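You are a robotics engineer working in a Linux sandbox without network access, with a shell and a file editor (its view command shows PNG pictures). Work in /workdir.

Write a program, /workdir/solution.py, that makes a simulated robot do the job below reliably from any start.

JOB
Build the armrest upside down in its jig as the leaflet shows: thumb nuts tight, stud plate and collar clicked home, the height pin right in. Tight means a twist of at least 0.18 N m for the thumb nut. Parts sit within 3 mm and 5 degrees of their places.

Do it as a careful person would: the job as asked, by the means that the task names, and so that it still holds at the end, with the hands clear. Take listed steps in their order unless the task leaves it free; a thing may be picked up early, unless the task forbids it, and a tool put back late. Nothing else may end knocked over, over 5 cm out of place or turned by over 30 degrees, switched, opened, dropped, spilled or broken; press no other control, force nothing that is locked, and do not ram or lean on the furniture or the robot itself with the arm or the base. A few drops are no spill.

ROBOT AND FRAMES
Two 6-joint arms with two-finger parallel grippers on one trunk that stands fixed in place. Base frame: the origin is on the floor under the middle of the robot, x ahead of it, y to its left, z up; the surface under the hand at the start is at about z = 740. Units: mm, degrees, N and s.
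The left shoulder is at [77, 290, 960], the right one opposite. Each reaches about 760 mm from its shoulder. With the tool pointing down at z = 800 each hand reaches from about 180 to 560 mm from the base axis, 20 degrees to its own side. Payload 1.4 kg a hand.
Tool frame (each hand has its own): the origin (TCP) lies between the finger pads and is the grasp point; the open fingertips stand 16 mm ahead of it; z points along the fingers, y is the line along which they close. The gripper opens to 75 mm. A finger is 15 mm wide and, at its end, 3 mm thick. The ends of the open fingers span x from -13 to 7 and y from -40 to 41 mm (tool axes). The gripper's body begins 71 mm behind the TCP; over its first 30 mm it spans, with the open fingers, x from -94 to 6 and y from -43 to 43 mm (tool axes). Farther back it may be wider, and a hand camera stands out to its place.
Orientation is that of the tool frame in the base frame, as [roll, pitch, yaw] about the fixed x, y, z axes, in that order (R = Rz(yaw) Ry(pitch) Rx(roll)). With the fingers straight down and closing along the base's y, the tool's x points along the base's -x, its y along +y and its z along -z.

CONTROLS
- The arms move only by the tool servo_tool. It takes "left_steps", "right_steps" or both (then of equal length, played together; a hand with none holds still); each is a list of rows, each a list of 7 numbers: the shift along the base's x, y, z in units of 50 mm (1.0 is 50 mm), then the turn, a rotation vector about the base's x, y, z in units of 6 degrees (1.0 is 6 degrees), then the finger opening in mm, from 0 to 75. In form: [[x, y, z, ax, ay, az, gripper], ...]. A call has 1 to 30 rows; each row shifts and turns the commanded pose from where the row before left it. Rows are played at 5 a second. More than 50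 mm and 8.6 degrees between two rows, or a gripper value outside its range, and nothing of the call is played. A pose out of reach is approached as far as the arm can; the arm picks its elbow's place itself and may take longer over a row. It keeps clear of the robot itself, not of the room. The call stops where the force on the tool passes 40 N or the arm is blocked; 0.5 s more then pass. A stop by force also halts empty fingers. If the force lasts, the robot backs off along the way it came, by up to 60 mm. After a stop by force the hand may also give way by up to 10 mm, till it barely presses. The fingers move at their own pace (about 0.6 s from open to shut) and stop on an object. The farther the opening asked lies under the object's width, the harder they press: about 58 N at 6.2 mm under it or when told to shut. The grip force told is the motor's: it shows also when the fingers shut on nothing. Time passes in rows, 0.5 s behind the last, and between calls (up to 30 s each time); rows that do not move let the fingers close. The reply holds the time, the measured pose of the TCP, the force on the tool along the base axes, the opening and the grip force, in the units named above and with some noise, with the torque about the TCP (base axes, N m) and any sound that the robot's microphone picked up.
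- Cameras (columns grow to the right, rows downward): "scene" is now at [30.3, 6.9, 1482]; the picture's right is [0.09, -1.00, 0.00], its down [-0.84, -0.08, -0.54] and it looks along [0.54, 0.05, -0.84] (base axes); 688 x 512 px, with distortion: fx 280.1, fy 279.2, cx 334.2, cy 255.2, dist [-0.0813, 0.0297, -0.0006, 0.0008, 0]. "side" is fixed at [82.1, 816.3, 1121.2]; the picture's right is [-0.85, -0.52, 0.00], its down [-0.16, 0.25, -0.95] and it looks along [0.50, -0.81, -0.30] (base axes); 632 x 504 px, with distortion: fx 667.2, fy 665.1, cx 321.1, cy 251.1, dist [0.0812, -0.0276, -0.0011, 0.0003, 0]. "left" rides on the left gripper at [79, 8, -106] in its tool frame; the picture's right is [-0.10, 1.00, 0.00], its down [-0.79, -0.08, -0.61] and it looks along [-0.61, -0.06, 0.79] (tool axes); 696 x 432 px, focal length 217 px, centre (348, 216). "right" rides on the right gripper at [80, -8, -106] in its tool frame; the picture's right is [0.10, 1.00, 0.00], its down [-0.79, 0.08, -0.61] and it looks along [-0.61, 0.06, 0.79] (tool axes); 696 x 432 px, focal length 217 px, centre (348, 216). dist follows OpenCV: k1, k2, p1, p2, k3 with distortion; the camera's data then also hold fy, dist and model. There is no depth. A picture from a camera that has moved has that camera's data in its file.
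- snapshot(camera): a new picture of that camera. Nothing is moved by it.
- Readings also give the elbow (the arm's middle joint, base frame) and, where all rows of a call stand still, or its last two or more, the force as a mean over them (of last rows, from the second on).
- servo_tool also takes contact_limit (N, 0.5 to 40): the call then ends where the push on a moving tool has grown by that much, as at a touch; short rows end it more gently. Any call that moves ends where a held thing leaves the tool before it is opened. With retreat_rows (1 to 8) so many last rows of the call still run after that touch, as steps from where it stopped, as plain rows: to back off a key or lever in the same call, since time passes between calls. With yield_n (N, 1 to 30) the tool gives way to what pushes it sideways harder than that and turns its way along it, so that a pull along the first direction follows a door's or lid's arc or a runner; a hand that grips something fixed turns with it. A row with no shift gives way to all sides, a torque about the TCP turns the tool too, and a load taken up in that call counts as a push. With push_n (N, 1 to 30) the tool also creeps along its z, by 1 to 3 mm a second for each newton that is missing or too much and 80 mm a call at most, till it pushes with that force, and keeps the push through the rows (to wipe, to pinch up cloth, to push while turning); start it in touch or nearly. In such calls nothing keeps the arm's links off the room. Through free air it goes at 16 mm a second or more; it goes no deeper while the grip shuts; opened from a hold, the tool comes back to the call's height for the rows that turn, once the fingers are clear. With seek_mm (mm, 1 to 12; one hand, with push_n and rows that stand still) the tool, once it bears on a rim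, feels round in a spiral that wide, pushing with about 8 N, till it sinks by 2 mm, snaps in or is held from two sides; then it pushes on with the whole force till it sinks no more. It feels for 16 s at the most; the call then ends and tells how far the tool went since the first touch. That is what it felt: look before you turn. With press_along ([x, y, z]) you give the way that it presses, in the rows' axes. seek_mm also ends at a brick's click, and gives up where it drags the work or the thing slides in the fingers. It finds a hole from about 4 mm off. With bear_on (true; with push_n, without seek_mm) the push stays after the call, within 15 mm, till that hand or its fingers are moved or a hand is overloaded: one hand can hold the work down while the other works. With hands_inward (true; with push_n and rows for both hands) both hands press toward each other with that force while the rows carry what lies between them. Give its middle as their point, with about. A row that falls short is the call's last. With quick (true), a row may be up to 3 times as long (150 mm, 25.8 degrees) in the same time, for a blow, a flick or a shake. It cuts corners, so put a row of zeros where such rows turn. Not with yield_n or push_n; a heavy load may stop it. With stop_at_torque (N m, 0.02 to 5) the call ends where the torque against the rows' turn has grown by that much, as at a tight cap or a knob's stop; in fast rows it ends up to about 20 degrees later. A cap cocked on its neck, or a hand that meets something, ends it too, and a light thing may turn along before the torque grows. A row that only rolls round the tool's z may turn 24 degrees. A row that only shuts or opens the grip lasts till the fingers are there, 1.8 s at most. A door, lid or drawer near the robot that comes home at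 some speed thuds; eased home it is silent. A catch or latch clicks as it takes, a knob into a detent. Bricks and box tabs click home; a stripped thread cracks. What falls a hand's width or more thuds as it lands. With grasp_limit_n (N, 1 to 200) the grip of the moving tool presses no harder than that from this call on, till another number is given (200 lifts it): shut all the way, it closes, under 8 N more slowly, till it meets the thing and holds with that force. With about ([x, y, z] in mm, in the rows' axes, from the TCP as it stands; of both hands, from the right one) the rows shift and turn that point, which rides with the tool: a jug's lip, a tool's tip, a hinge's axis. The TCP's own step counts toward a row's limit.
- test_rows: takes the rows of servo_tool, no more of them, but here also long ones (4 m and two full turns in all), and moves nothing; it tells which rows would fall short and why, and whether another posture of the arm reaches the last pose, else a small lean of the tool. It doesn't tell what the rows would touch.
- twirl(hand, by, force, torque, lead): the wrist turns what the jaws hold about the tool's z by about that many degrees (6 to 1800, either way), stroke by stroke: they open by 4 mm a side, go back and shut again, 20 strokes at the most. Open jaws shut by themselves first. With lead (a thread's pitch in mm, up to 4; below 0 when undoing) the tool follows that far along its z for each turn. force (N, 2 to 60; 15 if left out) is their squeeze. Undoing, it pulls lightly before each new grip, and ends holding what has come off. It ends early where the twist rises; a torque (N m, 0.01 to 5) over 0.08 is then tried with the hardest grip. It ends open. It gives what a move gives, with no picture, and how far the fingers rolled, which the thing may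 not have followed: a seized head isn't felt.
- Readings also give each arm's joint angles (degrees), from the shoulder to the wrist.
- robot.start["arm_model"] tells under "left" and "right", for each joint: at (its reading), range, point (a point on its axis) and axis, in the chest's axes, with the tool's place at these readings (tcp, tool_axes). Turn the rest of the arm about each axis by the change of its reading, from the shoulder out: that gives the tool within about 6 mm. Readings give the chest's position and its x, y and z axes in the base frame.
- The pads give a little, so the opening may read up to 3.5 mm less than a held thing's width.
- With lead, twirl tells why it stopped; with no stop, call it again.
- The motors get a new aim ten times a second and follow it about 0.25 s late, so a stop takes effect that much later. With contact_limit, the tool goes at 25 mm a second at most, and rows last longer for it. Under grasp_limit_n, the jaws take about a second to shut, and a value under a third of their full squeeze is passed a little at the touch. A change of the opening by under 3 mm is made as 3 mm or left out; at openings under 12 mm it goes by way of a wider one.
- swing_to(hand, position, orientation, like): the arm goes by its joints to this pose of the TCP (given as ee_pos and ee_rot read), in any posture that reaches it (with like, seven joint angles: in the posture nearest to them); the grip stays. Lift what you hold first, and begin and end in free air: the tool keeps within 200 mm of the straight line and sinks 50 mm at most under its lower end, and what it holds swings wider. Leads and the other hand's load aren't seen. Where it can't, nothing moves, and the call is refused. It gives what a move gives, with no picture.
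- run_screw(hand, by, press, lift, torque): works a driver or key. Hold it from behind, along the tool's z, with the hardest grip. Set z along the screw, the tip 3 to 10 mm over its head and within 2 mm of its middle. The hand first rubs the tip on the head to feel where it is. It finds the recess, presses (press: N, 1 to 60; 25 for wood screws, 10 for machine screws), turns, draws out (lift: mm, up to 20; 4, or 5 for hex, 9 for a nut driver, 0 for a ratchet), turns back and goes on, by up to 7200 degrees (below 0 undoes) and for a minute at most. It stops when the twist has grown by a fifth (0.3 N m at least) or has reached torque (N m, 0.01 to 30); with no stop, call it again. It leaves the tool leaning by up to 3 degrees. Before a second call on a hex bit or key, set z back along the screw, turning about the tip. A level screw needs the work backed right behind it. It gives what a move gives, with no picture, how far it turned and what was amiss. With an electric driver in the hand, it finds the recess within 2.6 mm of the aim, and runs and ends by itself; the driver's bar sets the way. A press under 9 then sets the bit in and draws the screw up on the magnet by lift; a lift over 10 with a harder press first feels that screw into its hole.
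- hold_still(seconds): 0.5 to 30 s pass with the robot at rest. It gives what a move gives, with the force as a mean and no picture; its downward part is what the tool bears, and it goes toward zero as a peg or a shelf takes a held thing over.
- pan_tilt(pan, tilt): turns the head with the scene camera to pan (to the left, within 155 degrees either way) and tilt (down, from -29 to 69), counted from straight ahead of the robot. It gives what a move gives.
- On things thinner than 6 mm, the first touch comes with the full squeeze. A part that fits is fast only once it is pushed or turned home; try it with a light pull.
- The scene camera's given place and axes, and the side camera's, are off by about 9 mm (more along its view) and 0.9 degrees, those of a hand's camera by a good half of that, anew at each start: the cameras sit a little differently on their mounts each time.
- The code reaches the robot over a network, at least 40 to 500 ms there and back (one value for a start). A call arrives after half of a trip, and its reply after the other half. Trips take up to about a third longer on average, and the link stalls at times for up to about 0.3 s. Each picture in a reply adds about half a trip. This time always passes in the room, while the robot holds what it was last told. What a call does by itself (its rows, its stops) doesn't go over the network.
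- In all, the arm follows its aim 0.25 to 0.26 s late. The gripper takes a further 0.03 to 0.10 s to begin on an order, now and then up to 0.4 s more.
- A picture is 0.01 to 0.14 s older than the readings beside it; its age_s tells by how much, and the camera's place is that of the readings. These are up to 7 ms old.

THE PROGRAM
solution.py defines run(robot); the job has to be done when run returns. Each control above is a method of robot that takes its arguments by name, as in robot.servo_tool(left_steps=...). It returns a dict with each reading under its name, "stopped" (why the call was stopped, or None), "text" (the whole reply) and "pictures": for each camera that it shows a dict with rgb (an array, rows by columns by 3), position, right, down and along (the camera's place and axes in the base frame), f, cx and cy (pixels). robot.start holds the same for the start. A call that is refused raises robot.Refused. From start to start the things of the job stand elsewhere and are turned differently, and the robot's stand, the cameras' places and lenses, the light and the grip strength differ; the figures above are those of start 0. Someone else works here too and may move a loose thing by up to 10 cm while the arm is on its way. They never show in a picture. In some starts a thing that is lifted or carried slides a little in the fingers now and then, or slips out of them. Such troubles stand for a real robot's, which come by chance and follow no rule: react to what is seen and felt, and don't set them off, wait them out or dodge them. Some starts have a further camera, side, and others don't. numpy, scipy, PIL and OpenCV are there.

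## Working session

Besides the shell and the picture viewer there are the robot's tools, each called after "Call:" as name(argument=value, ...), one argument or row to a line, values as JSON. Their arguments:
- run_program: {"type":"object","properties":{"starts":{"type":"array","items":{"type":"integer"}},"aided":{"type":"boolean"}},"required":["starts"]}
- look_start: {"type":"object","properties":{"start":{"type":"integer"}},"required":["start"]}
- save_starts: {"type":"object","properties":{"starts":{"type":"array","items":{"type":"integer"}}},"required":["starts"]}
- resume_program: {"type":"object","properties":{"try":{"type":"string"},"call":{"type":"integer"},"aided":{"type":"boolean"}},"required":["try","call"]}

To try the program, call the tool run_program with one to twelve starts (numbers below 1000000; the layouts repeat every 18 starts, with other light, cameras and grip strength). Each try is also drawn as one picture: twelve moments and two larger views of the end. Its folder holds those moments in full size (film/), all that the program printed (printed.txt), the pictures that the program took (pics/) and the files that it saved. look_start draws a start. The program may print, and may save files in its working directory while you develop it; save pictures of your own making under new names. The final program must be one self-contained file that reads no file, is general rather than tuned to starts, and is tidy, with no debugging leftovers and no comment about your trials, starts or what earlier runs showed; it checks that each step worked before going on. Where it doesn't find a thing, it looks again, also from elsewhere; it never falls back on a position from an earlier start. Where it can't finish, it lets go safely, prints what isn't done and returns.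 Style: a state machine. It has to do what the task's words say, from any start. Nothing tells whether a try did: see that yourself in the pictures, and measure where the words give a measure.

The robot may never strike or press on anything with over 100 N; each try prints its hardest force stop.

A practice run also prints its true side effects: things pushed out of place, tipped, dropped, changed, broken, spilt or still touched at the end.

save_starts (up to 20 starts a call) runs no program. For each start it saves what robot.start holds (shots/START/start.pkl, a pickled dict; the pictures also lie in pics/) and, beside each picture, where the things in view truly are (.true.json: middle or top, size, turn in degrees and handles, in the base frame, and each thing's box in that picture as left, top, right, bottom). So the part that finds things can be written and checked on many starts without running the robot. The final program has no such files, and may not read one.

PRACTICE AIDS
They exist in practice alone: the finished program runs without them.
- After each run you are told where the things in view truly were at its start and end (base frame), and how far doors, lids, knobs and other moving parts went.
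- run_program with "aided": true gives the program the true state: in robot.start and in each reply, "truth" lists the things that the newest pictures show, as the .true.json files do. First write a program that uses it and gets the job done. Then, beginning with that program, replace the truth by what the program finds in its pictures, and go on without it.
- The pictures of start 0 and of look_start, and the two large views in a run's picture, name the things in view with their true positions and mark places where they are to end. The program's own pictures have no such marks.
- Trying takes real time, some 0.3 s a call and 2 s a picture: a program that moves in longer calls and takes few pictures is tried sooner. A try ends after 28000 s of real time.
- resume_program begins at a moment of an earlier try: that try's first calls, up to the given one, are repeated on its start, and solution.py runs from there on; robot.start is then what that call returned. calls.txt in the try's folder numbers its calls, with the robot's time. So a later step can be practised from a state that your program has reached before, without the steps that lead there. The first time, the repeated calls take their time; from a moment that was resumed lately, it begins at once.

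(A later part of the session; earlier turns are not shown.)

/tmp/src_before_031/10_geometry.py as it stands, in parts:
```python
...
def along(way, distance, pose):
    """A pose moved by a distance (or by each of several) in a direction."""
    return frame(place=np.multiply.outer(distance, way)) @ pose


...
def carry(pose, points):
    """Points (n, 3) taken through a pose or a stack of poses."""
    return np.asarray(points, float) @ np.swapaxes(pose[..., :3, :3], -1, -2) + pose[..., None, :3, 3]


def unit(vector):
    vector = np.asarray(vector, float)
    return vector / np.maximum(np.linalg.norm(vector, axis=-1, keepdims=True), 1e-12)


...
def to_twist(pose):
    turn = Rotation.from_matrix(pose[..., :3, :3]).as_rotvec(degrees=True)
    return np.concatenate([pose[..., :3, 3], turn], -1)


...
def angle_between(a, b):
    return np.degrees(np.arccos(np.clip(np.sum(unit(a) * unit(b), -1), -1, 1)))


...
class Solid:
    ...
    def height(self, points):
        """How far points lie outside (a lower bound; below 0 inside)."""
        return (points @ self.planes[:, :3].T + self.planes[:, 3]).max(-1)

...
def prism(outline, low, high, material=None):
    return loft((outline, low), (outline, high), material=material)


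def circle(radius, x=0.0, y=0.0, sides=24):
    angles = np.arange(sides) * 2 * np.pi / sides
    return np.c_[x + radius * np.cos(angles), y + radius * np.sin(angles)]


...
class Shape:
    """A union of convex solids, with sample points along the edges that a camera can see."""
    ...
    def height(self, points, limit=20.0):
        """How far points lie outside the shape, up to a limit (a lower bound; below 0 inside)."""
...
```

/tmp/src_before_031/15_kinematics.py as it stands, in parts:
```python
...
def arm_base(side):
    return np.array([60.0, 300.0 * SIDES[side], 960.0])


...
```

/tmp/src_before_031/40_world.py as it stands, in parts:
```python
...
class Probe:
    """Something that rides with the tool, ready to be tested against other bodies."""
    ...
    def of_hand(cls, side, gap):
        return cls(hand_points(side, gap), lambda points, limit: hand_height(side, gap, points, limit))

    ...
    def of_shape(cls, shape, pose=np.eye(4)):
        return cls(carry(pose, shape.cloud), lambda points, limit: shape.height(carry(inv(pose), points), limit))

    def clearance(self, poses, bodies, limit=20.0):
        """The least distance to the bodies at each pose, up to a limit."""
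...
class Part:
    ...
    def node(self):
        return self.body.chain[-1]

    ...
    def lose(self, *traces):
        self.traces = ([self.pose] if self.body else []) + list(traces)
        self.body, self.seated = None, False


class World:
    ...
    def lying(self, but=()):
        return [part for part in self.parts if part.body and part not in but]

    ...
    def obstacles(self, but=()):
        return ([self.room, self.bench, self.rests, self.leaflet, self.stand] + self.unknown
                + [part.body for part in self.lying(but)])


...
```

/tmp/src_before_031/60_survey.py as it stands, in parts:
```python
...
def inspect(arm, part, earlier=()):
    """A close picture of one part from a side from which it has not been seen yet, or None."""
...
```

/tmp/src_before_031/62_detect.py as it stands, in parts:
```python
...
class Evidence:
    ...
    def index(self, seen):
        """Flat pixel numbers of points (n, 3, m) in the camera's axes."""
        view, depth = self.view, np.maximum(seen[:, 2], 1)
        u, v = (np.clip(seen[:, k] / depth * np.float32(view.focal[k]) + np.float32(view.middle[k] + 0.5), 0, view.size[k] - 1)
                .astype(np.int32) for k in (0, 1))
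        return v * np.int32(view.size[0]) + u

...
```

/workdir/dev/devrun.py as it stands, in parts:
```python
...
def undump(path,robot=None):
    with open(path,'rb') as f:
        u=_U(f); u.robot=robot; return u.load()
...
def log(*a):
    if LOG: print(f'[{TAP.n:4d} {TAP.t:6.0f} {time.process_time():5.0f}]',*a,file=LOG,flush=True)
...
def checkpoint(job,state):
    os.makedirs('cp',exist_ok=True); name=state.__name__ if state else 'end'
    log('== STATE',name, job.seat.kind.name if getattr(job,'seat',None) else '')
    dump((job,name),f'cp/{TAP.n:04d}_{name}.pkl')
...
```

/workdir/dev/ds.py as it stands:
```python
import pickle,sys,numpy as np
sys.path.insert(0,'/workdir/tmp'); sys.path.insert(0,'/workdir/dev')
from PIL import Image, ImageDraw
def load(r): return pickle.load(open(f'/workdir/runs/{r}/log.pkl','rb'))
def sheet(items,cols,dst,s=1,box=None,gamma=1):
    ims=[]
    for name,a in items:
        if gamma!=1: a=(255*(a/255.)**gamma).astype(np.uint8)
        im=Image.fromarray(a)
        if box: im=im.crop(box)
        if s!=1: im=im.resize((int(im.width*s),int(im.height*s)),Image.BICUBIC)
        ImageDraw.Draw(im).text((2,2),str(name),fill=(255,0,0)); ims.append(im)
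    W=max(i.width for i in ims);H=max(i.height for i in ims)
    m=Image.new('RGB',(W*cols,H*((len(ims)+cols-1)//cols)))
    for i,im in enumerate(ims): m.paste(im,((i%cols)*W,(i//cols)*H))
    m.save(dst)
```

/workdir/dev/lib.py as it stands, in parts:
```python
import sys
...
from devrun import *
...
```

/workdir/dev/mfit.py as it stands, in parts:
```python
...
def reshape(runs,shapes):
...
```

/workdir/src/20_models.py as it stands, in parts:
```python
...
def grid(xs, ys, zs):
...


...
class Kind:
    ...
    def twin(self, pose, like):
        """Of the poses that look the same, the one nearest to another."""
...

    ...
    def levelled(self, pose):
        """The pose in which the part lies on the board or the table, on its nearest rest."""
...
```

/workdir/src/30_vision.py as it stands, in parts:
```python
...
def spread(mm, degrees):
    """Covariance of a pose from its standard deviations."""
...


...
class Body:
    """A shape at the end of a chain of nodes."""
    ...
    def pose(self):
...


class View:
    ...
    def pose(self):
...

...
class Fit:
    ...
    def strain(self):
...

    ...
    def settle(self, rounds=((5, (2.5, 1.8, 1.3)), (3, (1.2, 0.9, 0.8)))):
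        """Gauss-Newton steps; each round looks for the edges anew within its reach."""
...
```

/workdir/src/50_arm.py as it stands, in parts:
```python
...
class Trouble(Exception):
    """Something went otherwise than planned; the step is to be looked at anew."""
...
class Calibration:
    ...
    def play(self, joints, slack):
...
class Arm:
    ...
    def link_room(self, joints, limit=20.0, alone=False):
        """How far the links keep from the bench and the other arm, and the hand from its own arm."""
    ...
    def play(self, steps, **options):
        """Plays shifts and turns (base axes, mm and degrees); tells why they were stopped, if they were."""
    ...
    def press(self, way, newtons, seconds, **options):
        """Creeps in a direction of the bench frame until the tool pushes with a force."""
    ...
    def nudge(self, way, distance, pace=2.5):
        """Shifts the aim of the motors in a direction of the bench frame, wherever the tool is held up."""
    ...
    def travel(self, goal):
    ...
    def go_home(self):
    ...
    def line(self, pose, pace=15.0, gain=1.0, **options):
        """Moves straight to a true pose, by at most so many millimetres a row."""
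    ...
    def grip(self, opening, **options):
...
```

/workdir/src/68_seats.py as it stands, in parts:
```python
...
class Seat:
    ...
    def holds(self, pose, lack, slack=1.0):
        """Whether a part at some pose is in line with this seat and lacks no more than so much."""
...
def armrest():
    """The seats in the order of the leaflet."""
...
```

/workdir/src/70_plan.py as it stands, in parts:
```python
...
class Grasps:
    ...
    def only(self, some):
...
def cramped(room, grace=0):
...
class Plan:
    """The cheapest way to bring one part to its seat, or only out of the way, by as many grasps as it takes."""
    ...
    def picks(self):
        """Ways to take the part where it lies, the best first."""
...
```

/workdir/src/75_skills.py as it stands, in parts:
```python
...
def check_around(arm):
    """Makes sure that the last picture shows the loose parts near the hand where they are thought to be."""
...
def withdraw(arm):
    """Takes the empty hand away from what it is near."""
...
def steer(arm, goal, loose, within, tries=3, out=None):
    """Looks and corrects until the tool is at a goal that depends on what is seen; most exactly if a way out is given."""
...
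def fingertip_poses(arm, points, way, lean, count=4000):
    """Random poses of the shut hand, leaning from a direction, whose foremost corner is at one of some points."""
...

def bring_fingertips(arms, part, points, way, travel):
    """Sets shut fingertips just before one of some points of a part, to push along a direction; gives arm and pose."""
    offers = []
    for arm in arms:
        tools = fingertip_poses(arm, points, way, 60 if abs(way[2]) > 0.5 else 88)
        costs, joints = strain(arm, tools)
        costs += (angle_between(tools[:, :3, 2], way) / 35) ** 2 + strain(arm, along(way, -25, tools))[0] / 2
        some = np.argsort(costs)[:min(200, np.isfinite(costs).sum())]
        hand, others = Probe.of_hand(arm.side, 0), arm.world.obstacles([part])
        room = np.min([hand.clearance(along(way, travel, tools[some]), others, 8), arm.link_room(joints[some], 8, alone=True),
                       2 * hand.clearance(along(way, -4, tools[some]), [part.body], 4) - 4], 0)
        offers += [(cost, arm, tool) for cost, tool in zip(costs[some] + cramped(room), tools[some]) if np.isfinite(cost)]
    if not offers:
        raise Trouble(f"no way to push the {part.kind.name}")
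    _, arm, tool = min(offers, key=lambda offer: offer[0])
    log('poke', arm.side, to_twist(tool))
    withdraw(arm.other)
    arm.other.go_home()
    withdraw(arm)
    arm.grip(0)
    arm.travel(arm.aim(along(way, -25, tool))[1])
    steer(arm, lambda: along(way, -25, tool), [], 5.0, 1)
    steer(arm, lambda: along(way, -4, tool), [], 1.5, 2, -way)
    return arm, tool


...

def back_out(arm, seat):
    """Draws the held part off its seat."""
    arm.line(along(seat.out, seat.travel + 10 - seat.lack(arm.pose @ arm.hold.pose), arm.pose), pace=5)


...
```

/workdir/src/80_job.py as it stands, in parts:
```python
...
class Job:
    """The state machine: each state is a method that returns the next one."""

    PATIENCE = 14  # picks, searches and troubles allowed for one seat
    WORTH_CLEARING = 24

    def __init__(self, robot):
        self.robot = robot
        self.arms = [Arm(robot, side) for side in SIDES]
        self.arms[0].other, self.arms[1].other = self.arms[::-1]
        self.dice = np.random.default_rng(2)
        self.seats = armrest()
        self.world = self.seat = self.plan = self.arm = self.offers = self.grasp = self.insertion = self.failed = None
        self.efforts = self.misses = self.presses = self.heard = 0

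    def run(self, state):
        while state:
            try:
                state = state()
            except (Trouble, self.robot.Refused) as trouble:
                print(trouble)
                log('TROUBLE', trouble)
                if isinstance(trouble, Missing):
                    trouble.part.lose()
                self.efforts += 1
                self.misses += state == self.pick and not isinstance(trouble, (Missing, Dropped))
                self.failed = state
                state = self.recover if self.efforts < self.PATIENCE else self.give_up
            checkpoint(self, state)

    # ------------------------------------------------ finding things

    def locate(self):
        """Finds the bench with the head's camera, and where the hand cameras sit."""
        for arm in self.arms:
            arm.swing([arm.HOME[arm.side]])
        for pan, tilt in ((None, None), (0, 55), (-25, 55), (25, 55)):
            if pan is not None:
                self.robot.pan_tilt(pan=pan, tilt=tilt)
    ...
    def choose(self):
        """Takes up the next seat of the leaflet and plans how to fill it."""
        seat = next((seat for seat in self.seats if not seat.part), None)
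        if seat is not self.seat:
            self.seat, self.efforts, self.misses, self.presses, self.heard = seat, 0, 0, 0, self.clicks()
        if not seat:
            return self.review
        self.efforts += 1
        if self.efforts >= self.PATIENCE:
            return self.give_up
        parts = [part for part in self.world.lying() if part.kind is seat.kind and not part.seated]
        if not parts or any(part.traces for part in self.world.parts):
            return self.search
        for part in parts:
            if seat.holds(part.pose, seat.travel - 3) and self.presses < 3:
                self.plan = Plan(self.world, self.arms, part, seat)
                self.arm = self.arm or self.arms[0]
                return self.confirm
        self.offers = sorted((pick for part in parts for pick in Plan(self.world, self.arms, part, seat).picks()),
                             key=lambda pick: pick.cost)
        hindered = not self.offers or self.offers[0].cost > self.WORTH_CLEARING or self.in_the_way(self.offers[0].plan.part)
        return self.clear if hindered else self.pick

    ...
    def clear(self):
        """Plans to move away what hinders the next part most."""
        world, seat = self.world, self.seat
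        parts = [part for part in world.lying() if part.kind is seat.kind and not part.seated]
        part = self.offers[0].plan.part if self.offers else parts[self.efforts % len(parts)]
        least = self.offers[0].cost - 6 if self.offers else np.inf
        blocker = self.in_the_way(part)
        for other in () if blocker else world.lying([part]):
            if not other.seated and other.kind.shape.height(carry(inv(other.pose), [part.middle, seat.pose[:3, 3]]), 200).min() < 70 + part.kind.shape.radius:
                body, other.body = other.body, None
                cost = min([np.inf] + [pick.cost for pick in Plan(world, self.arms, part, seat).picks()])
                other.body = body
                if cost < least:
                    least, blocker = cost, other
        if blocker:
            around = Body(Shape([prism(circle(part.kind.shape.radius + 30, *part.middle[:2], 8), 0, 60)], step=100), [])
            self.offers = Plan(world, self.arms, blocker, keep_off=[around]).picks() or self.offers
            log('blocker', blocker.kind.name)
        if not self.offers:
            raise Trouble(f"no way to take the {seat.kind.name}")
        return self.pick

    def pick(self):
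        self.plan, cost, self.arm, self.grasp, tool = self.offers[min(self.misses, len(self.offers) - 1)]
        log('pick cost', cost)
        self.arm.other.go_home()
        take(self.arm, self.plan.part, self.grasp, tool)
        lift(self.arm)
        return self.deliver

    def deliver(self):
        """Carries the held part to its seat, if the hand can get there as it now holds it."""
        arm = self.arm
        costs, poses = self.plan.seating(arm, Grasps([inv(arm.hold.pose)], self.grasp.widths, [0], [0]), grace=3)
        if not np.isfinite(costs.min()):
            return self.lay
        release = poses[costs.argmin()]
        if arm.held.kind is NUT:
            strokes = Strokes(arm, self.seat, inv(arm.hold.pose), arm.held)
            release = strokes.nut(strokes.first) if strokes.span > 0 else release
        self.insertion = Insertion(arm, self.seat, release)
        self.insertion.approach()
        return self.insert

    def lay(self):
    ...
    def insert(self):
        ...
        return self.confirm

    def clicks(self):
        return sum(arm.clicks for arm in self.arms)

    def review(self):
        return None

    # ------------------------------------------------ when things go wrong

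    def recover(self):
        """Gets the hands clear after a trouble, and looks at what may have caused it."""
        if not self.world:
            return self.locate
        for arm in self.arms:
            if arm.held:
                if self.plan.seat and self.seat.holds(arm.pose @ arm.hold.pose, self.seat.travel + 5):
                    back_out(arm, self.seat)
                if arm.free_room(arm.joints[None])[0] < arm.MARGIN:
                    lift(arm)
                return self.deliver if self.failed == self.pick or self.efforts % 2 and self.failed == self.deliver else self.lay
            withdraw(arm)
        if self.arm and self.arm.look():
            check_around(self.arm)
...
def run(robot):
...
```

View /workdir/tmp/a.png

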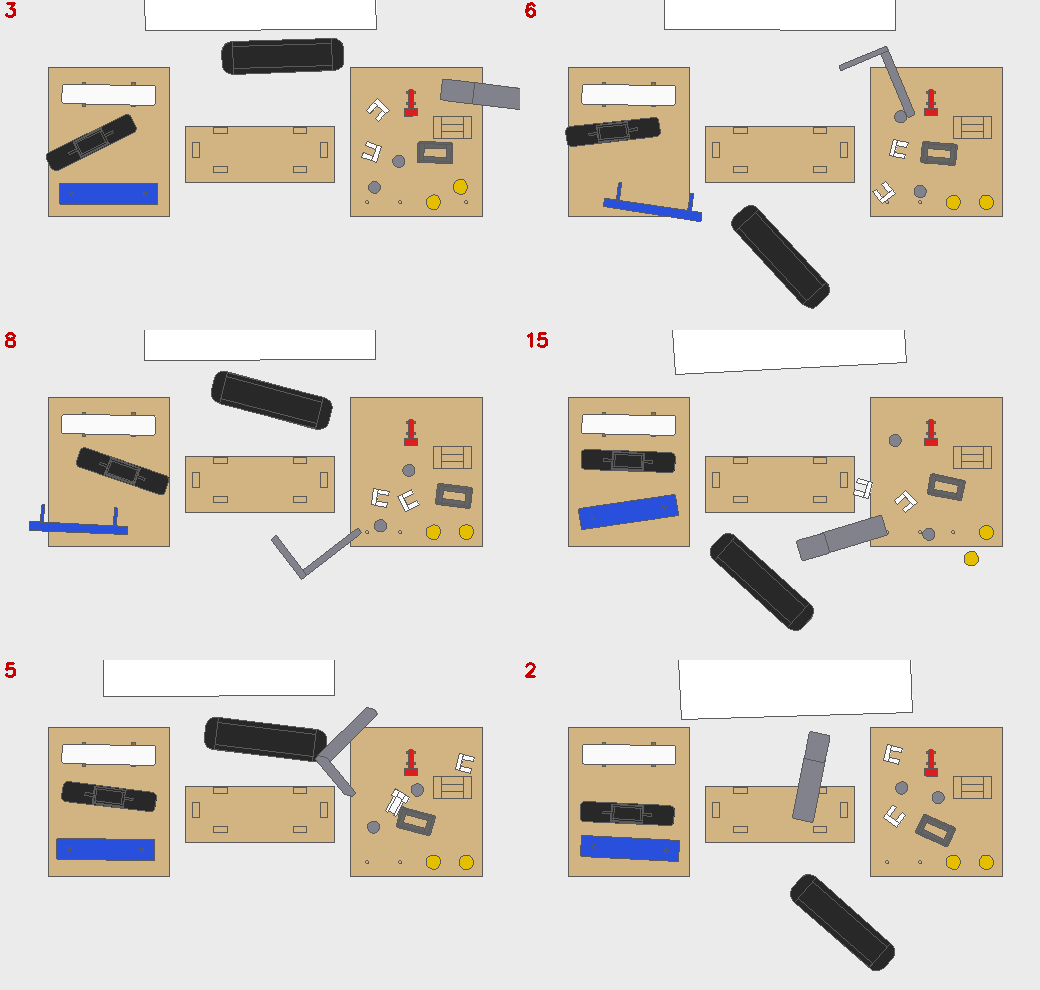

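```bash
cd /workdir; cat > dev/ed.py <<'EOF'
def sub(path, old, new):
    path='/workdir/src/'+path if '/' not in path else path
    s=open(path).read()
    assert s.count(old)==1, (path, old[:70], s.count(old))
    open(path,'w').write(s.replace(old,new))
def between(path, start, end, new):
    path='/workdir/src/'+path if '/' not in path else path
    s=open(path).read()
    assert s.count(start)==1, (path, start, s.count(start))
    a=s.index(start); b=s.index(end,a+1) if end else len(s)
    open(path,'w').write(s[:a]+new+s[b:])
EOF
python - <<'EOF'
import sys; sys.path.insert(0,'dev')
from ed import *
between('75_skills.py','def bring_fingertips','def back_out','''def flat_spots(part):
    """Points on level stretches of a part's top, near its middle."""
    middle = carry(part.pose, [part.kind.balance])[0]
    heights = np.arange(middle[2] + 60, 0, -1.0)
    columns = grid(*2 * [np.arange(-36, 37, 6)], 0)[:, None] + middle * [1, 1, 0] + np.outer(heights, Z)
    inside = part.kind.shape.height(carry(inv(part.pose), columns), 1) < 0.01
    tops = (heights[inside.argmax(1)] * inside.any(1)).reshape(13, 13).astype(np.float32)
    level = (cv2.morphologyEx(tops, cv2.MORPH_GRADIENT, np.ones((3, 3))) < 2.5) & (tops > 0)
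    return (columns[:, 0] * [1, 1, 0] + np.outer(tops + 0.5, Z))[level.ravel()]


class Touch:
    """The best pose in which shut fingertips push on one of some points of a part and then follow it some way."""

    def __init__(self, arms, part, points, way, onward):
        self.part, self.way, self.cost = part, way, np.inf
        for arm in arms if len(points) else ():
            tools = fingertip_poses(arm, points, way, 60 if abs(way[2]) > 0.5 else 88)
            costs, joints = strain(arm, tools)
            costs += (angle_between(tools[:, :3, 2], way) / 35) ** 2 + strain(arm, along(way, -25, tools))[0] / 2
            some = np.argsort(costs)[:min(200, np.isfinite(costs).sum())]
            tools, hand, others = tools[some], Probe.of_hand(arm.side, 0), arm.world.obstacles([part])
            room = [hand.clearance(along(onward, share, tools), others, 8) for share in (0, 0.5, 1)]
            room += [arm.link_room(joints[some], 8, alone=True), 2 * hand.clearance(along(way, -4, tools), [part.body], 4) - 4]
            for cost, tool in zip(costs[some] + cramped(np.min(room, 0)), tools):
                if cost < self.cost:
                    self.cost, self.arm, self.tool = cost, arm, tool

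    def begin(self):
        """Brings the fingertips to 4 mm before the part."""
        if self.cost == np.inf:
            raise Trouble(f"no way to push the {self.part.kind.name}")
        arm = self.arm
        log('touch', arm.side, to_twist(self.tool), self.cost)
        withdraw(arm.other)
        arm.other.go_home()
        withdraw(arm)
        arm.grip(0)
        arm.travel(arm.aim(along(self.way, -25, self.tool))[1])
        steer(arm, lambda: along(self.way, -25, self.tool), [], 5.0, 1)
        check_around(arm)
        steer(arm, lambda: along(self.way, -4, self.tool), [], 1.5, 2, -self.way)
        return arm

    def end(self):
        self.arm.line(along(self.way, -22, self.arm.pose), pace=5)
        self.arm.grip(30)
        return self.arm


def poke(arms, part, way, newtons, travel):
    """Pushes a part down with a force, or sideways by a distance, since the armrest tips easily; gives the arm."""
    touch = Touch(arms, part, carry(part.pose, part.kind.presses), way, way * travel)
    arm = touch.begin()
    if way[2] < -0.5:
        arm.press(way, min(newtons, 6), 1.6 + travel / 12)
        arm.press(way, newtons, 2.6)
        arm.press(way, 1, 1.2)
    else:
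        arm.nudge(way, 4 + min(travel, 7) + 2.5)
    return touch.end()


def pulls(arm, part):
    """Level shifts that bring a part nearer to an arm without meeting anything, the most helpful first."""
    toward = unit((carry(arm.world.base, [arm_base(arm.side)])[0] - part.middle) * [1, 1, 0])
    bodies = [body for body in arm.world.obstacles([part]) if body is not arm.world.rests]
    load, distances, shifts = Probe.of_shape(part.kind.shape), np.arange(5, 66, 5), []
    for way in rot(Z, [0, 20, -20, 40, -40]) @ toward:
        free = load.clearance(along(way, distances + 6, along(Z, 3, part.pose)), bodies, 2) > 0.5
        shifts.append(way * 5 * np.argmin(np.r_[free, False]))
    return sorted((shift for shift in shifts if shift @ toward > 25), key=lambda shift: -shift @ toward)


def drag(touch, pull):
    """Draws a part along the bench under the fingertips."""
    arm, part = touch.begin(), touch.part
    arm.press(-Z, 4, 1.6)
    count = int(np.linalg.norm(pull) / 4)
    step = np.r_[arm.world.base[:3, :3].T @ pull, 0, 0, 0] / count
    arm.play(np.tile(step, (count, 1)), push_n=4, press_along=[0, 0, -1])
    arm.press(-Z, 1, 1.2)
    part.lose(*(part.kind.levelled(pose) for pose in along(pull, np.linspace(0.5, 1.1, 7), part.pose)))
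    return touch.end()


''')
between('80_job.py','    def run(self, state):','    # ------------------------------------------------ finding','''    def run(self, state):
        while state:
            try:
                state = state()
            except Exception as trouble:
                print(trouble)
                log('TROUBLE', trouble, '' if isinstance(trouble, Trouble) else traceback.format_exc())
                if isinstance(trouble, Missing):
                    trouble.part.lose()
                self.efforts += 1
                self.misses += state == self.pick and not isinstance(trouble, (Missing, Dropped))
                self.failed = state
                state = None if state == self.give_up else self.recover if self.efforts < self.PATIENCE else self.give_up
            checkpoint(self, state)

''')
between('80_job.py','        hindered = not self.offers','    def pick(self):','''        part = self.offers[0].plan.part if self.offers else parts[self.efforts % len(parts)]
        self.plan = Plan(self.world, self.arms, part, seat)
        cost = self.offers[0].cost if self.offers else np.inf
        if self.in_the_way(part):
            return self.put_aside(self.in_the_way(part))
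        if cost > self.WORTH_FETCHING and self.distance(self.nearer_arm(part), part) > self.FAR and self.drags < 3:
            return self.fetch
        return self.clear if cost > self.WORTH_CLEARING else self.pick

    def distance(self, arm, part):
        return np.linalg.norm((carry(self.world.base, [arm_base(arm.side)])[0] - part.middle)[:2])

    def nearer_arm(self, part):
        return min(self.arms, key=lambda arm: self.distance(arm, part))

    def neighbours(self, part, points, reach):
        """The other loose parts near some points, the nearest first."""
        gaps = {other: other.kind.shape.height(carry(inv(other.pose), points), reach).min()
                for other in self.world.lying([part]) if not other.seated}
        return sorted((other for other in gaps if gaps[other] < reach), key=gaps.get)

    def in_the_way(self, part):
        """A loose part that lies on this one, or where this one has to go."""
        load, seat = Probe.of_shape(part.kind.shape), self.seat
        lifted, entering = along(Z, np.arange(4, 41, 4), part.pose), along(seat.out, np.arange(0, seat.travel + 13, 4), seat.pose)
        for other in self.world.lying([part]):
            if not other.seated and (load.clearance(lifted, [other.body]).min() < -1 or load.clearance(entering, [other.body]).min() < 8):
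                return other
        return None

    def put_aside(self, blocker):
        """Plans to lay a part well away from the one that is next; without such a plan the job goes on as it can."""
        part = self.plan.part
        if blocker:
            log('blocker', blocker.kind.name)
            around = Body(Shape([prism(circle(part.kind.shape.radius + 30, *part.middle[:2], 8), 0, 60)], step=100), [])
            self.offers = Plan(self.world, self.arms, blocker, keep_off=[around]).picks() or self.offers
        if not self.offers:
            raise Trouble(f"no way to take the {part.kind.name}")
        return self.pick

    def clear(self):
        """Finds the neighbour that hinders the next part most."""
        part, blocker = self.plan.part, None
        least = self.offers[0].cost - 6 if self.offers else np.inf
        near = self.neighbours(part, [part.middle, self.seat.pose[:3, 3]], 70 + part.kind.shape.radius)
        for other in near[:5]:
            body, other.body = other.body, None
            cost = min([np.inf] + [pick.cost for pick in Plan(self.world, self.arms, part, self.seat).picks()])
            other.body = body
            if cost < least:
                least, blocker = cost, other
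        return self.put_aside(blocker or (near[self.efforts % 2 % len(near)] if near and not self.offers else None))

    def fetch(self):
        """Draws a part nearer that lies at the end of the arms' reach."""
        part = self.plan.part
        self.drags += 1
        for arm in sorted(self.arms, key=lambda arm: self.distance(arm, part)):
            for pull in pulls(arm, part):
                touch = Touch([arm], part, flat_spots(part), -Z, pull)
                if touch.cost < np.inf:
                    log('drag', pull)
                    self.arm = drag(touch, pull)
                    return self.search
        return self.put_aside(next(iter(self.neighbours(part, [part.middle - 60 * X], 70)), None))

''')
sub('80_job.py','''    WORTH_CLEARING = 24
''','''    WORTH_FETCHING, WORTH_CLEARING = 9, 24  # costs of a plan
    FAR = 580.0  # mm from an arm's base
''')
sub('80_job.py','self.efforts = self.misses = self.presses = self.heard = 0','self.efforts = self.misses = self.presses = self.drags = self.heard = 0')
sub('80_job.py','''            self.seat, self.efforts, self.misses, self.presses, self.heard = seat, 0, 0, 0, self.clicks()
''','''            self.seat, self.heard = seat, self.clicks()
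            self.efforts = self.misses = self.presses = self.drags = 0
''')
between('80_job.py','    def review(self):','    # ------------------------------------------------ when','''    def review(self):
        """Looks whether the finished armrest still sits in its jig, and takes the hands away."""
        root, column, bracket = (next(seat for seat in self.seats if seat.kind is kind) for kind in (PAD, COLUMN, BRACKET))
        withdraw(self.arm)
        root.part.node.cov = spread(1.5, (3, 1, 1))
        Fit(list(filter(None, [inspect(self.arm, column.part)])), [root.part.node]).settle()
        log('review', to_twist(inv(root.nominal) @ PAD.twin(root.part.pose, root.nominal)))
        sits = root.holds(root.part.pose, root.play)
        if not sits and self.presses < 2:
            self.presses += 1
            self.arm = poke(self.arms, bracket.part, -Z, 10, 5)
            return self.review
        for arm in self.arms:
            withdraw(arm)
            arm.go_home()
        print("the armrest is built" if sits else "not done: the armrest does not sit right in its jig")

''')
sub('75_skills.py','''    return sorted((shift for shift in shifts if shift @ toward > 25), key=lambda shift: -shift @ toward)''','''    return sorted((pull for pull in shifts if pull @ toward > 25), key=lambda pull: -pull @ toward)''')
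EOF
cat > tmp/t12.py <<'EOF'
import sys,time; sys.path.insert(0,'dev')
from lib import *
for s,k,rm in ((6,2,(1,)),(6,2,(1,3)),(15,2,(1,3)),(8,2,(1,)),(8,2,(1,3)),(8,0,()),(3,0,())):
    d=undump(f'tmp/found{s}.pkl'); w=d['world']; t=time.time()
    for r in rm: w.parts[r].body=None
    p=w.parts[k]; f=Plan(w,d['arms'],p,armrest()[k]).picks()
    print(s,p.kind.name,rm,'cost',f[0].cost if f else None,len(flat_spots(p)))
    for a in d['arms']:
        for pull in pulls(a,p)[:2]:
            T=Touch([a],p,flat_spots(p),-Z,pull); print('   ',a.side,pull,T.cost,T.tool[:3,2] if T.cost<99 else '')
EOF
timeout 250 python tmp/t12.py
```

```text
6 glide strip (1,) cost None 50
    left [-26.03  23.4    0.  ] 2.0765566409492155 [ 0.49  0.21 -0.84]
    right [-28.88 -58.23   0.  ] inf 
    right [ -7.22 -64.6    0.  ] inf 
6 glide strip (1, 3) cost None 50
    left [-64.96   2.22   0.  ] 1.41134812527573 [ 0.37 -0.04 -0.93]
    left [-61.8  -20.13   0.  ] 1.351892481867993 [ 0.35 -0.11 -0.93]
    right [-47.05 -44.84   0.  ] inf 
    right [-59.55 -26.05   0.  ] inf 
15 glide strip (1, 3) cost 10.698903818483354 50
    left [-64.95   2.47   0.  ] 1.2702130791777746 [ 0.37  0.05 -0.93]
    left [-61.88 -19.89   0.  ] 1.2398215225849183 [ 0.36  0.08 -0.93]
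    right [-47.24 -44.65   0.  ] inf 
    right [-59.66 -25.8    0.  ] inf 
8 glide strip (1,) cost 11.718714836248438 50
    left [-36.9   33.74   0.  ] 1.3703657157726092 [ 0.4  -0.04 -0.92]
    left [-36.97  15.27   0.  ] 1.5752765249608873 [ 0.48 -0.   -0.88]
    right [-28.73 -58.31   0.  ] inf 
    right [-36.11 -34.59   0.  ] inf 
8 glide strip (1, 3) cost 10.827603131276968 50
    left [-64.94   2.76   0.  ] 1.339529472350583 [ 0.4   0.01 -0.92]
    left [-61.97 -19.61   0.  ] 1.3178192548010408 [ 0.36  0.08 -0.93]
    right [-46.94 -44.97   0.  ] inf 
    right [-28.73 -58.31   0.  ] inf 
8 arm pad () cost 11.710883905011269 55
    left [-41.18  43.64   0.  ] 3.7033732166170514 [ 0.71 -0.15 -0.69]
    left [-25.75  59.68   0.  ] 3.594162491992932 [ 0.65 -0.31 -0.69]
    right [-41.31 -17.83   0.  ] 3.015532146596982 [ 0.58  0.32 -0.75]
    right [-29.09 -27.46   0.  ] 3.0902884994411934 [ 0.59  0.39 -0.71]
3 arm pad () cost 10.954424216197046 65
    left [-58.63  28.06   0.  ] 3.2615501855418434 [ 0.69 -0.02 -0.73]
    left [-64.69   6.31   0.  ] 2.9377768841881635 [ 0.57 -0.32 -0.76]
    right [-64.58  -7.38   0.  ] 3.1899911313202924 [ 0.49  0.3  -0.82]
    right [-63.21  15.15   0.  ] 2.94361430107127 [ 0.67  0.02 -0.74]
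```

```bash
cd /workdir; python - <<'EOF'
import sys; sys.path.insert(0,'dev')
from ed import *
between('80_job.py','    def fetch(self):','    def pick(self):','''    def fetch(self):
        """Draws a part nearer that lies at the end of the arms' reach."""
        part = self.plan.part
        self.drags += 1
        blocker = next(iter(self.neighbours(part, [part.middle - 55 * X], 45)), None)
        for arm in sorted(self.arms, key=lambda arm: self.distance(arm, part)):
            for pull in pulls(arm, part, 45 if blocker and self.drags == 1 else 20):
                touch = Touch([arm], part, flat_spots(part), -Z, pull)
                if touch.cost < np.inf:
                    log('drag', pull)
                    self.arm = drag(touch, pull)
                    return self.search
        return self.put_aside(blocker)

''')
sub('75_skills.py','def pulls(arm, part):','def pulls(arm, part, least):')
sub('75_skills.py','if pull @ toward > 25)','if pull @ toward > least)')
sub('80_job.py','self.drags < 3','self.drags < 4')
EOF
cat > solution.py <<'EOF'
import sys; sys.path.insert(0,'/workdir/dev')
from devrun import *
def run(robot):
    robot=begin(robot)
    job=Job(robot)
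    job.run(job.locate)
EOF
cp solution.py tmp/full.py
rm -rf runs/01[2-9]_* runs/02[0-6]_*; timeout 60 python -c "
import sys; sys.path.insert(0,'dev')
from lib import *
print('ok')"
```

```text
ok
```

Call:
run_program(
  starts=[18,20,24,26,12,17],
  aided=true,
)

```text
start 18: the program ran to its end; ended at 2627 s after 1465 calls; force stops 0; side effects: none; picture: runs/032_start18/film.png
truly, at the start (base frame, mm): arm pad middle [615.0, 75.0, 753.0], turned 73.0 degrees; glide strip middle [608.0, 325.0, 760.0], turned -91.0 degrees; arm column middle [517.0, 351.0, 796.0], turned -119.0 degrees; spacer middle [582.0, -268.0, 752.0], turned -125.0 degrees; slide liner middle [396.0, -79.0, 760.0], turned -33.0 degrees; spacer middle [620.0, -169.0, 752.0], turned -123.0 degrees; slide liner middle [547.0, -176.0, 768.0], turned -26.0 degrees; seat bracket middle [551.0, -325.0, 767.0], turned -8.0 degrees; height pin middle [593.0, -225.0, 770.0], turned -90.0 degrees; stud plate middle [417.0, 357.0, 767.0], turned -94.0 degrees; thumb nut middle [453.0, -124.0, 761.0], turned -2.0 degrees; thumb nut middle [413.0, -325.0, 760.0], turned -90.0 degrees; column collar middle [465.0, -278.0, 759.0], turned -89.0 degrees; lever paddle middle [473.0, 624.0, 768.0], turned 90.0 degrees; height lever middle [413.0, 645.0, 771.0], turned 180.0 degrees; spring guide middle [543.0, 550.0, 756.0], turned -90.0 degrees
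truly, at the end (base frame, mm): arm pad middle [509.0, 50.0, 765.0], turned 90.0 degrees; glide strip middle [509.0, 50.0, 792.0], turned -89.0 degrees; arm column middle [509.0, 51.0, 844.0], turned -90.0 degrees; spacer middle [509.0, 117.0, 806.0], turned 142.0 degrees; slide liner middle [396.0, -79.0, 760.0], turned -33.0 degrees; spacer middle [509.0, -15.0, 806.0], turned 35.0 degrees; slide liner middle [509.0, 60.0, 882.0], turned 91.0 degrees; seat bracket middle [551.0, -325.0, 767.0], turned -8.0 degrees; height pin middle [593.0, -225.0, 770.0], turned -90.0 degrees; stud plate middle [509.0, 50.0, 796.0], turned -90.0 degrees; thumb nut middle [509.0, -16.0, 822.0], turned -64.0 degrees; thumb nut middle [508.0, 116.0, 822.0], turned 176.0 degrees; column collar middle [465.0, -278.0, 759.0], turned -89.0 degrees; lever paddle middle [473.0, 624.0, 768.0], turned 90.0 degrees; height lever middle [413.0, 645.0, 771.0], turned 180.0 degrees; spring guide middle [543.0, 550.0, 756.0], turned -90.0 degrees
the arm pad is in its place
the stud plate is not where it was
the stud plate is in its place
the glide strip is in its place
the arm column is in its place
the spacer is in its place
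the spacer is in its place
the thumb nut takes a twist of 0.44 N m
the thumb nut is in its place
the right hand was stopped: stopped in row 11 (right hand): the arm was blocked (forearm on something outside); the commanded pose is now the measured one
the thumb nut takes a twist of 0.50 N m
the thumb nut is in its place
the slide liner does not find its seat
the slide liner does not find its seat
the slide liner does not find its seat
the slide liner does not find its seat
the slide liner does not find its seat
the slide liner does not find its seat
the slide liner does not find its seat
not done: slide liner, slide liner, column collar, seat bracket, height pin

start 20: the program ran to its end; ended at 1690 s after 923 calls; force stops 0; side effects: none; picture: runs/032_start20/film.png
truly, at the start (base frame, mm): arm pad middle [303.0, -114.0, 753.0], turned 49.0 degrees; glide strip middle [608.0, 275.0, 760.0], turned -91.0 degrees; arm column middle [502.0, 278.0, 796.0], turned -93.0 degrees; spacer middle [531.0, -288.0, 752.0], turned -164.0 degrees; slide liner middle [497.0, -209.0, 768.0], turned 142.0 degrees; spacer middle [548.0, -222.0, 752.0], turned 81.0 degrees; slide liner middle [609.0, -206.0, 768.0], turned 77.0 degrees; seat bracket middle [567.0, -57.0, 753.0], turned -101.0 degrees; height pin middle [593.0, -275.0, 770.0], turned -90.0 degrees; stud plate middle [439.0, 272.0, 772.0], turned -93.0 degrees; thumb nut middle [413.0, -315.0, 760.0], turned -90.0 degrees; thumb nut middle [413.0, -375.0, 760.0], turned -90.0 degrees; column collar middle [471.0, -283.0, 759.0], turned -114.0 degrees
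truly, at the end (base frame, mm): arm pad middle [508.0, -1.0, 765.0], turned 90.0 degrees; glide strip middle [509.0, 0.0, 792.0], turned -90.0 degrees; arm column middle [508.0, -1.0, 844.0], turned -90.0 degrees; spacer middle [509.0, 65.0, 806.0], turned -13.0 degrees; slide liner middle [497.0, -209.0, 768.0], turned 142.0 degrees; spacer middle [509.0, -66.0, 806.0], turned -172.0 degrees; slide liner middle [609.0, -206.0, 768.0], turned 77.0 degrees; seat bracket middle [260.0, 214.0, 747.0], turned -19.0 degrees; height pin middle [593.0, -275.0, 770.0], turned -90.0 degrees; stud plate middle [508.0, -1.0, 796.0], turned 90.0 degrees; thumb nut middle [413.0, -315.0, 760.0], turned -90.0 degrees; thumb nut middle [413.0, -375.0, 760.0], turned -90.0 degrees; column collar middle [470.0, -354.0, 759.0], turned -112.0 degrees; height lever middle [413.0, 595.0, 771.0], turned 180.0 degrees; spring guide middle [543.0, 500.0, 756.0], turned -90.0 degrees; tilt spring middle [543.0, 580.0, 768.0], turned -90.0 degrees
the arm pad is in its place
the stud plate is in its place
the glide strip is in its place
the arm column is in its place
the column collar is not where it was
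the spacer does not find its seat
the spacer is in its place
the spacer does not find its seat
the spacer does not find its seat
the spacer does not find its seat
the spacer is not where it was
the spacer is not where it was
not done: spacer, thumb nut, thumb nut, slide liner, slide liner, column collar, seat bracket, height pin

start 24: the program ran to its end; ended at 2474 s after 1244 calls; force stops 0; side effects: none; picture: runs/032_start24/film.png
truly, at the start (base frame, mm): arm pad middle [364.0, -2.0, 753.0], turned -137.0 degrees; glide strip middle [658.0, 275.0, 760.0], turned -91.0 degrees; arm column middle [591.0, 303.0, 796.0], turned -84.0 degrees; spacer middle [483.0, -255.0, 752.0], turned 41.0 degrees; slide liner middle [559.0, -216.0, 768.0], turned 77.0 degrees; spacer middle [618.0, -220.0, 752.0], turned 93.0 degrees; slide liner middle [481.0, -189.0, 768.0], turned -141.0 degrees; seat bracket middle [666.0, -177.0, 764.0], turned -67.0 degrees; height pin middle [643.0, -275.0, 770.0], turned -90.0 degrees; stud plate middle [465.0, 229.0, 767.0], turned 81.0 degrees; thumb nut middle [463.0, -315.0, 760.0], turned -90.0 degrees; thumb nut middle [463.0, -375.0, 760.0], turned -90.0 degrees; column collar middle [551.0, -289.0, 759.0], turned -94.0 degrees; height lever middle [463.0, 595.0, 771.0], turned 180.0 degrees; lever paddle middle [523.0, 574.0, 768.0], turned 90.0 degrees; spring guide middle [593.0, 500.0, 756.0], turned -90.0 degrees
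truly, at the end (base frame, mm): arm pad middle [558.0, 0.0, 765.0], turned 90.0 degrees; glide strip middle [558.0, 0.0, 792.0], turned -89.0 degrees; arm column middle [558.0, 0.0, 844.0], turned -89.0 degrees; spacer middle [557.0, 67.0, 806.0], turned 20.0 degrees; slide liner middle [559.0, -216.0, 768.0], turned 77.0 degrees; spacer middle [559.0, -66.0, 806.0], turned -109.0 degrees; slide liner middle [399.0, -364.0, 752.0], turned 100.0 degrees; seat bracket middle [666.0, -177.0, 764.0], turned -67.0 degrees; height pin middle [643.0, -275.0, 770.0], turned -90.0 degrees; stud plate middle [558.0, 0.0, 796.0], turned -89.0 degrees; thumb nut middle [559.0, -66.0, 822.0], turned -90.0 degrees; thumb nut middle [557.0, 66.0, 822.0], turned -138.0 degrees; column collar middle [551.0, -289.0, 759.0], turned -94.0 degrees; height lever middle [463.0, 595.0, 771.0], turned 180.0 degrees; lever paddle middle [523.0, 574.0, 768.0], turned 90.0 degrees; spring guide middle [593.0, 500.0, 756.0], turned -90.0 degrees
the arm pad is in its place
the stud plate is not where it was
the stud plate is in its place
the glide strip is in its place
the arm column is in its place
the spacer is in its place
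the spacer is in its place
the thumb nut takes a twist of 0.47 N m
the thumb nut is in its place
row 3 steps farther than a row can; nothing moved
the thumb nut takes a twist of 0.50 N m
the thumb nut is in its place
the slide liner does not find its seat
the slide liner is not where it was
the slide liner does not find its seat
not done: slide liner, slide liner, column collar, seat bracket, height pin

start 26: the program ran to its end; ended at 2275 s after 1311 calls; force stops 0; side effects: none; picture: runs/032_start26/film.png
truly, at the start (base frame, mm): arm pad middle [702.0, -22.0, 753.0], turned -105.0 degrees; glide strip middle [658.0, 275.0, 760.0], turned -91.0 degrees; arm column middle [573.0, 249.0, 796.0], turned -109.0 degrees; spacer middle [575.0, -271.0, 752.0], turned 132.0 degrees; slide liner middle [525.0, -219.0, 768.0], turned 81.0 degrees; spacer middle [475.0, -219.0, 752.0], turned -146.0 degrees; slide liner middle [521.0, -270.0, 768.0], turned 117.0 degrees; seat bracket middle [455.0, -103.0, 764.0], turned 127.0 degrees; height pin middle [643.0, -275.0, 770.0], turned -90.0 degrees; stud plate middle [485.0, 329.0, 767.0], turned 87.0 degrees; thumb nut middle [463.0, -315.0, 760.0], turned -90.0 degrees; thumb nut middle [463.0, -375.0, 760.0], turned -90.0 degrees; column collar middle [529.0, -353.0, 759.0], turned -97.0 degrees
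truly, at the end (base frame, mm): arm pad middle [558.0, 0.0, 765.0], turned 90.0 degrees; glide strip middle [559.0, 0.0, 792.0], turned -90.0 degrees; arm column middle [559.0, 0.0, 844.0], turned 90.0 degrees; spacer middle [558.0, 66.0, 806.0], turned 120.0 degrees; slide liner middle [525.0, -219.0, 768.0], turned 81.0 degrees; spacer middle [559.0, -66.0, 806.0], turned -109.0 degrees; slide liner middle [398.0, 315.0, 760.0], turned 100.0 degrees; seat bracket middle [455.0, -103.0, 764.0], turned 127.0 degrees; height pin middle [643.0, -275.0, 770.0], turned -90.0 degrees; stud plate middle [558.0, 0.0, 796.0], turned -90.0 degrees; thumb nut middle [558.0, -66.0, 822.0], turned -100.0 degrees; thumb nut middle [557.0, 66.0, 822.0], turned -133.0 degrees; column collar middle [529.0, -353.0, 759.0], turned -97.0 degrees; height lever middle [463.0, 595.0, 771.0], turned 180.0 degrees; lever paddle middle [523.0, 574.0, 768.0], turned 90.0 degrees; spring guide middle [593.0, 500.0, 756.0], turned -90.0 degrees
the arm pad is not where it was
the arm pad is in its place
the glide strip is not where it was
the stud plate is in its place
the glide strip is in its place
the arm column is in its place
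the spacer is in its place
the spacer is in its place
the thumb nut takes a twist of 0.44 N m
the thumb nut is in its place
the thumb nut takes a twist of 0.71 N m
the thumb nut is in its place
not done: slide liner, slide liner, column collar, seat bracket, height pin

start 12: the program ran to its end; ended at 1972 s after 991 calls; force stops 0; side effects: none; picture: runs/032_start12/film.png
truly, at the start (base frame, mm): arm pad middle [287.0, 6.0, 753.0], turned 36.0 degrees; glide strip middle [608.0, 325.0, 760.0], turned -91.0 degrees; arm column middle [524.0, 329.0, 796.0], turned -100.0 degrees; spacer middle [627.0, -181.0, 752.0], turned -68.0 degrees; slide liner middle [551.0, -160.0, 768.0], turned -8.0 degrees; spacer middle [494.0, -162.0, 752.0], turned -26.0 degrees; slide liner middle [430.0, -222.0, 768.0], turned -8.0 degrees; seat bracket middle [639.0, -302.0, 764.0], turned -172.0 degrees; height pin middle [593.0, -225.0, 770.0], turned -90.0 degrees; stud plate middle [447.0, 320.0, 772.0], turned -89.0 degrees; thumb nut middle [494.0, -213.0, 760.0], turned 91.0 degrees; thumb nut middle [413.0, -325.0, 760.0], turned -90.0 degrees; column collar middle [506.0, -313.0, 759.0], turned 95.0 degrees
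truly, at the end (base frame, mm): arm pad middle [508.0, 49.0, 765.0], turned 90.0 degrees; glide strip middle [508.0, 48.0, 792.0], turned 90.0 degrees; arm column middle [508.0, 48.0, 844.0], turned -90.0 degrees; spacer middle [508.0, 115.0, 814.0], turned -46.0 degrees; slide liner middle [551.0, -160.0, 768.0], turned -8.0 degrees; spacer middle [509.0, 115.0, 806.0], turned -16.0 degrees; slide liner middle [430.0, -222.0, 768.0], turned -8.0 degrees; seat bracket middle [639.0, -302.0, 764.0], turned -172.0 degrees; height pin middle [593.0, -225.0, 770.0], turned -90.0 degrees; stud plate middle [508.0, 49.0, 796.0], turned -90.0 degrees; thumb nut middle [494.0, -213.0, 760.0], turned 91.0 degrees; thumb nut middle [413.0, -325.0, 760.0], turned -90.0 degrees; column collar middle [506.0, -313.0, 759.0], turned 95.0 degrees; height lever middle [413.0, 645.0, 771.0], turned 180.0 degrees; spring guide middle [543.0, 550.0, 756.0], turned -90.0 degrees; tilt spring middle [543.0, 630.0, 768.0], turned -90.0 degrees
the arm pad is in its place
the stud plate is in its place
the glide strip has slipped out of the fingers
the glide strip is in its place
the arm column is in its place
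the spacer is not where it was
the spacer does not find its seat
the spacer does not find its seat
the spacer does not find its seat
not done: spacer, spacer, thumb nut, thumb nut, slide liner, slide liner, column collar, seat bracket, height pin

start 17: the program ran to its end; ended at 476 s after 205 calls; force stops 0; side effects: none; picture: runs/032_start17/film.png
truly, at the start (base frame, mm): arm pad middle [337.0, -187.0, 753.0], turned 63.0 degrees; glide strip middle [730.0, -129.0, 760.0], turned -136.0 degrees; arm column middle [672.0, -41.0, 796.0], turned 45.0 degrees; spacer middle [248.0, -329.0, 752.0], turned -137.0 degrees; slide liner middle [303.0, -389.0, 768.0], turned -56.0 degrees; spacer middle [341.0, -424.0, 752.0], turned 98.0 degrees; slide liner middle [395.0, -479.0, 768.0], turned 29.0 degrees; seat bracket middle [246.0, -602.0, 751.0], turned 84.0 degrees; height pin middle [332.0, -508.0, 770.0], turned -135.0 degrees; stud plate middle [603.0, -2.0, 772.0], turned -135.0 degrees; thumb nut middle [205.0, -348.0, 760.0], turned 169.0 degrees; thumb nut middle [133.0, -451.0, 760.0], turned -135.0 degrees; column collar middle [239.0, -449.0, 759.0], turned -101.0 degrees; leaflet middle [607.0, -491.0, 873.0], turned -133.0 degrees
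truly, at the end (base frame, mm): arm pad middle [466.0, -253.0, 765.0], turned 45.0 degrees; glide strip middle [471.0, -249.0, 824.0], turned -135.0 degrees; arm column middle [672.0, -41.0, 796.0], turned 45.0 degrees; spacer middle [248.0, -329.0, 752.0], turned -137.0 degrees; slide liner middle [303.0, -389.0, 768.0], turned -56.0 degrees; spacer middle [341.0, -424.0, 752.0], turned 98.0 degrees; slide liner middle [395.0, -479.0, 768.0], turned 29.0 degrees; seat bracket middle [246.0, -602.0, 751.0], turned 84.0 degrees; height pin middle [332.0, -508.0, 770.0], turned -135.0 degrees; stud plate middle [466.0, -253.0, 796.0], turned -135.0 degrees; thumb nut middle [205.0, -348.0, 760.0], turned 169.0 degrees; thumb nut middle [133.0, -451.0, 760.0], turned -135.0 degrees; column collar middle [239.0, -449.0, 759.0], turned -101.0 degrees; leaflet middle [607.0, -491.0, 873.0], turned -133.0 degrees
the arm pad is in its place
the stud plate is in its place
the glide strip does not find its seat
no place to lay the glide strip down
no place to lay the glide strip down
no place to lay the glide strip down
no place to lay the glide strip down
no place to lay the glide strip down
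no place to lay the glide strip down
no place to lay the glide strip down
no place to lay the glide strip down
no place to lay the glide strip down
no place to lay the glide strip down
no place to lay the glide strip down
no place to lay the glide strip down
not done: glide strip, arm column, spacer, spacer, thumb nut, thumb nut, slide liner, slide liner, column collar, seat bracket, height pin
```

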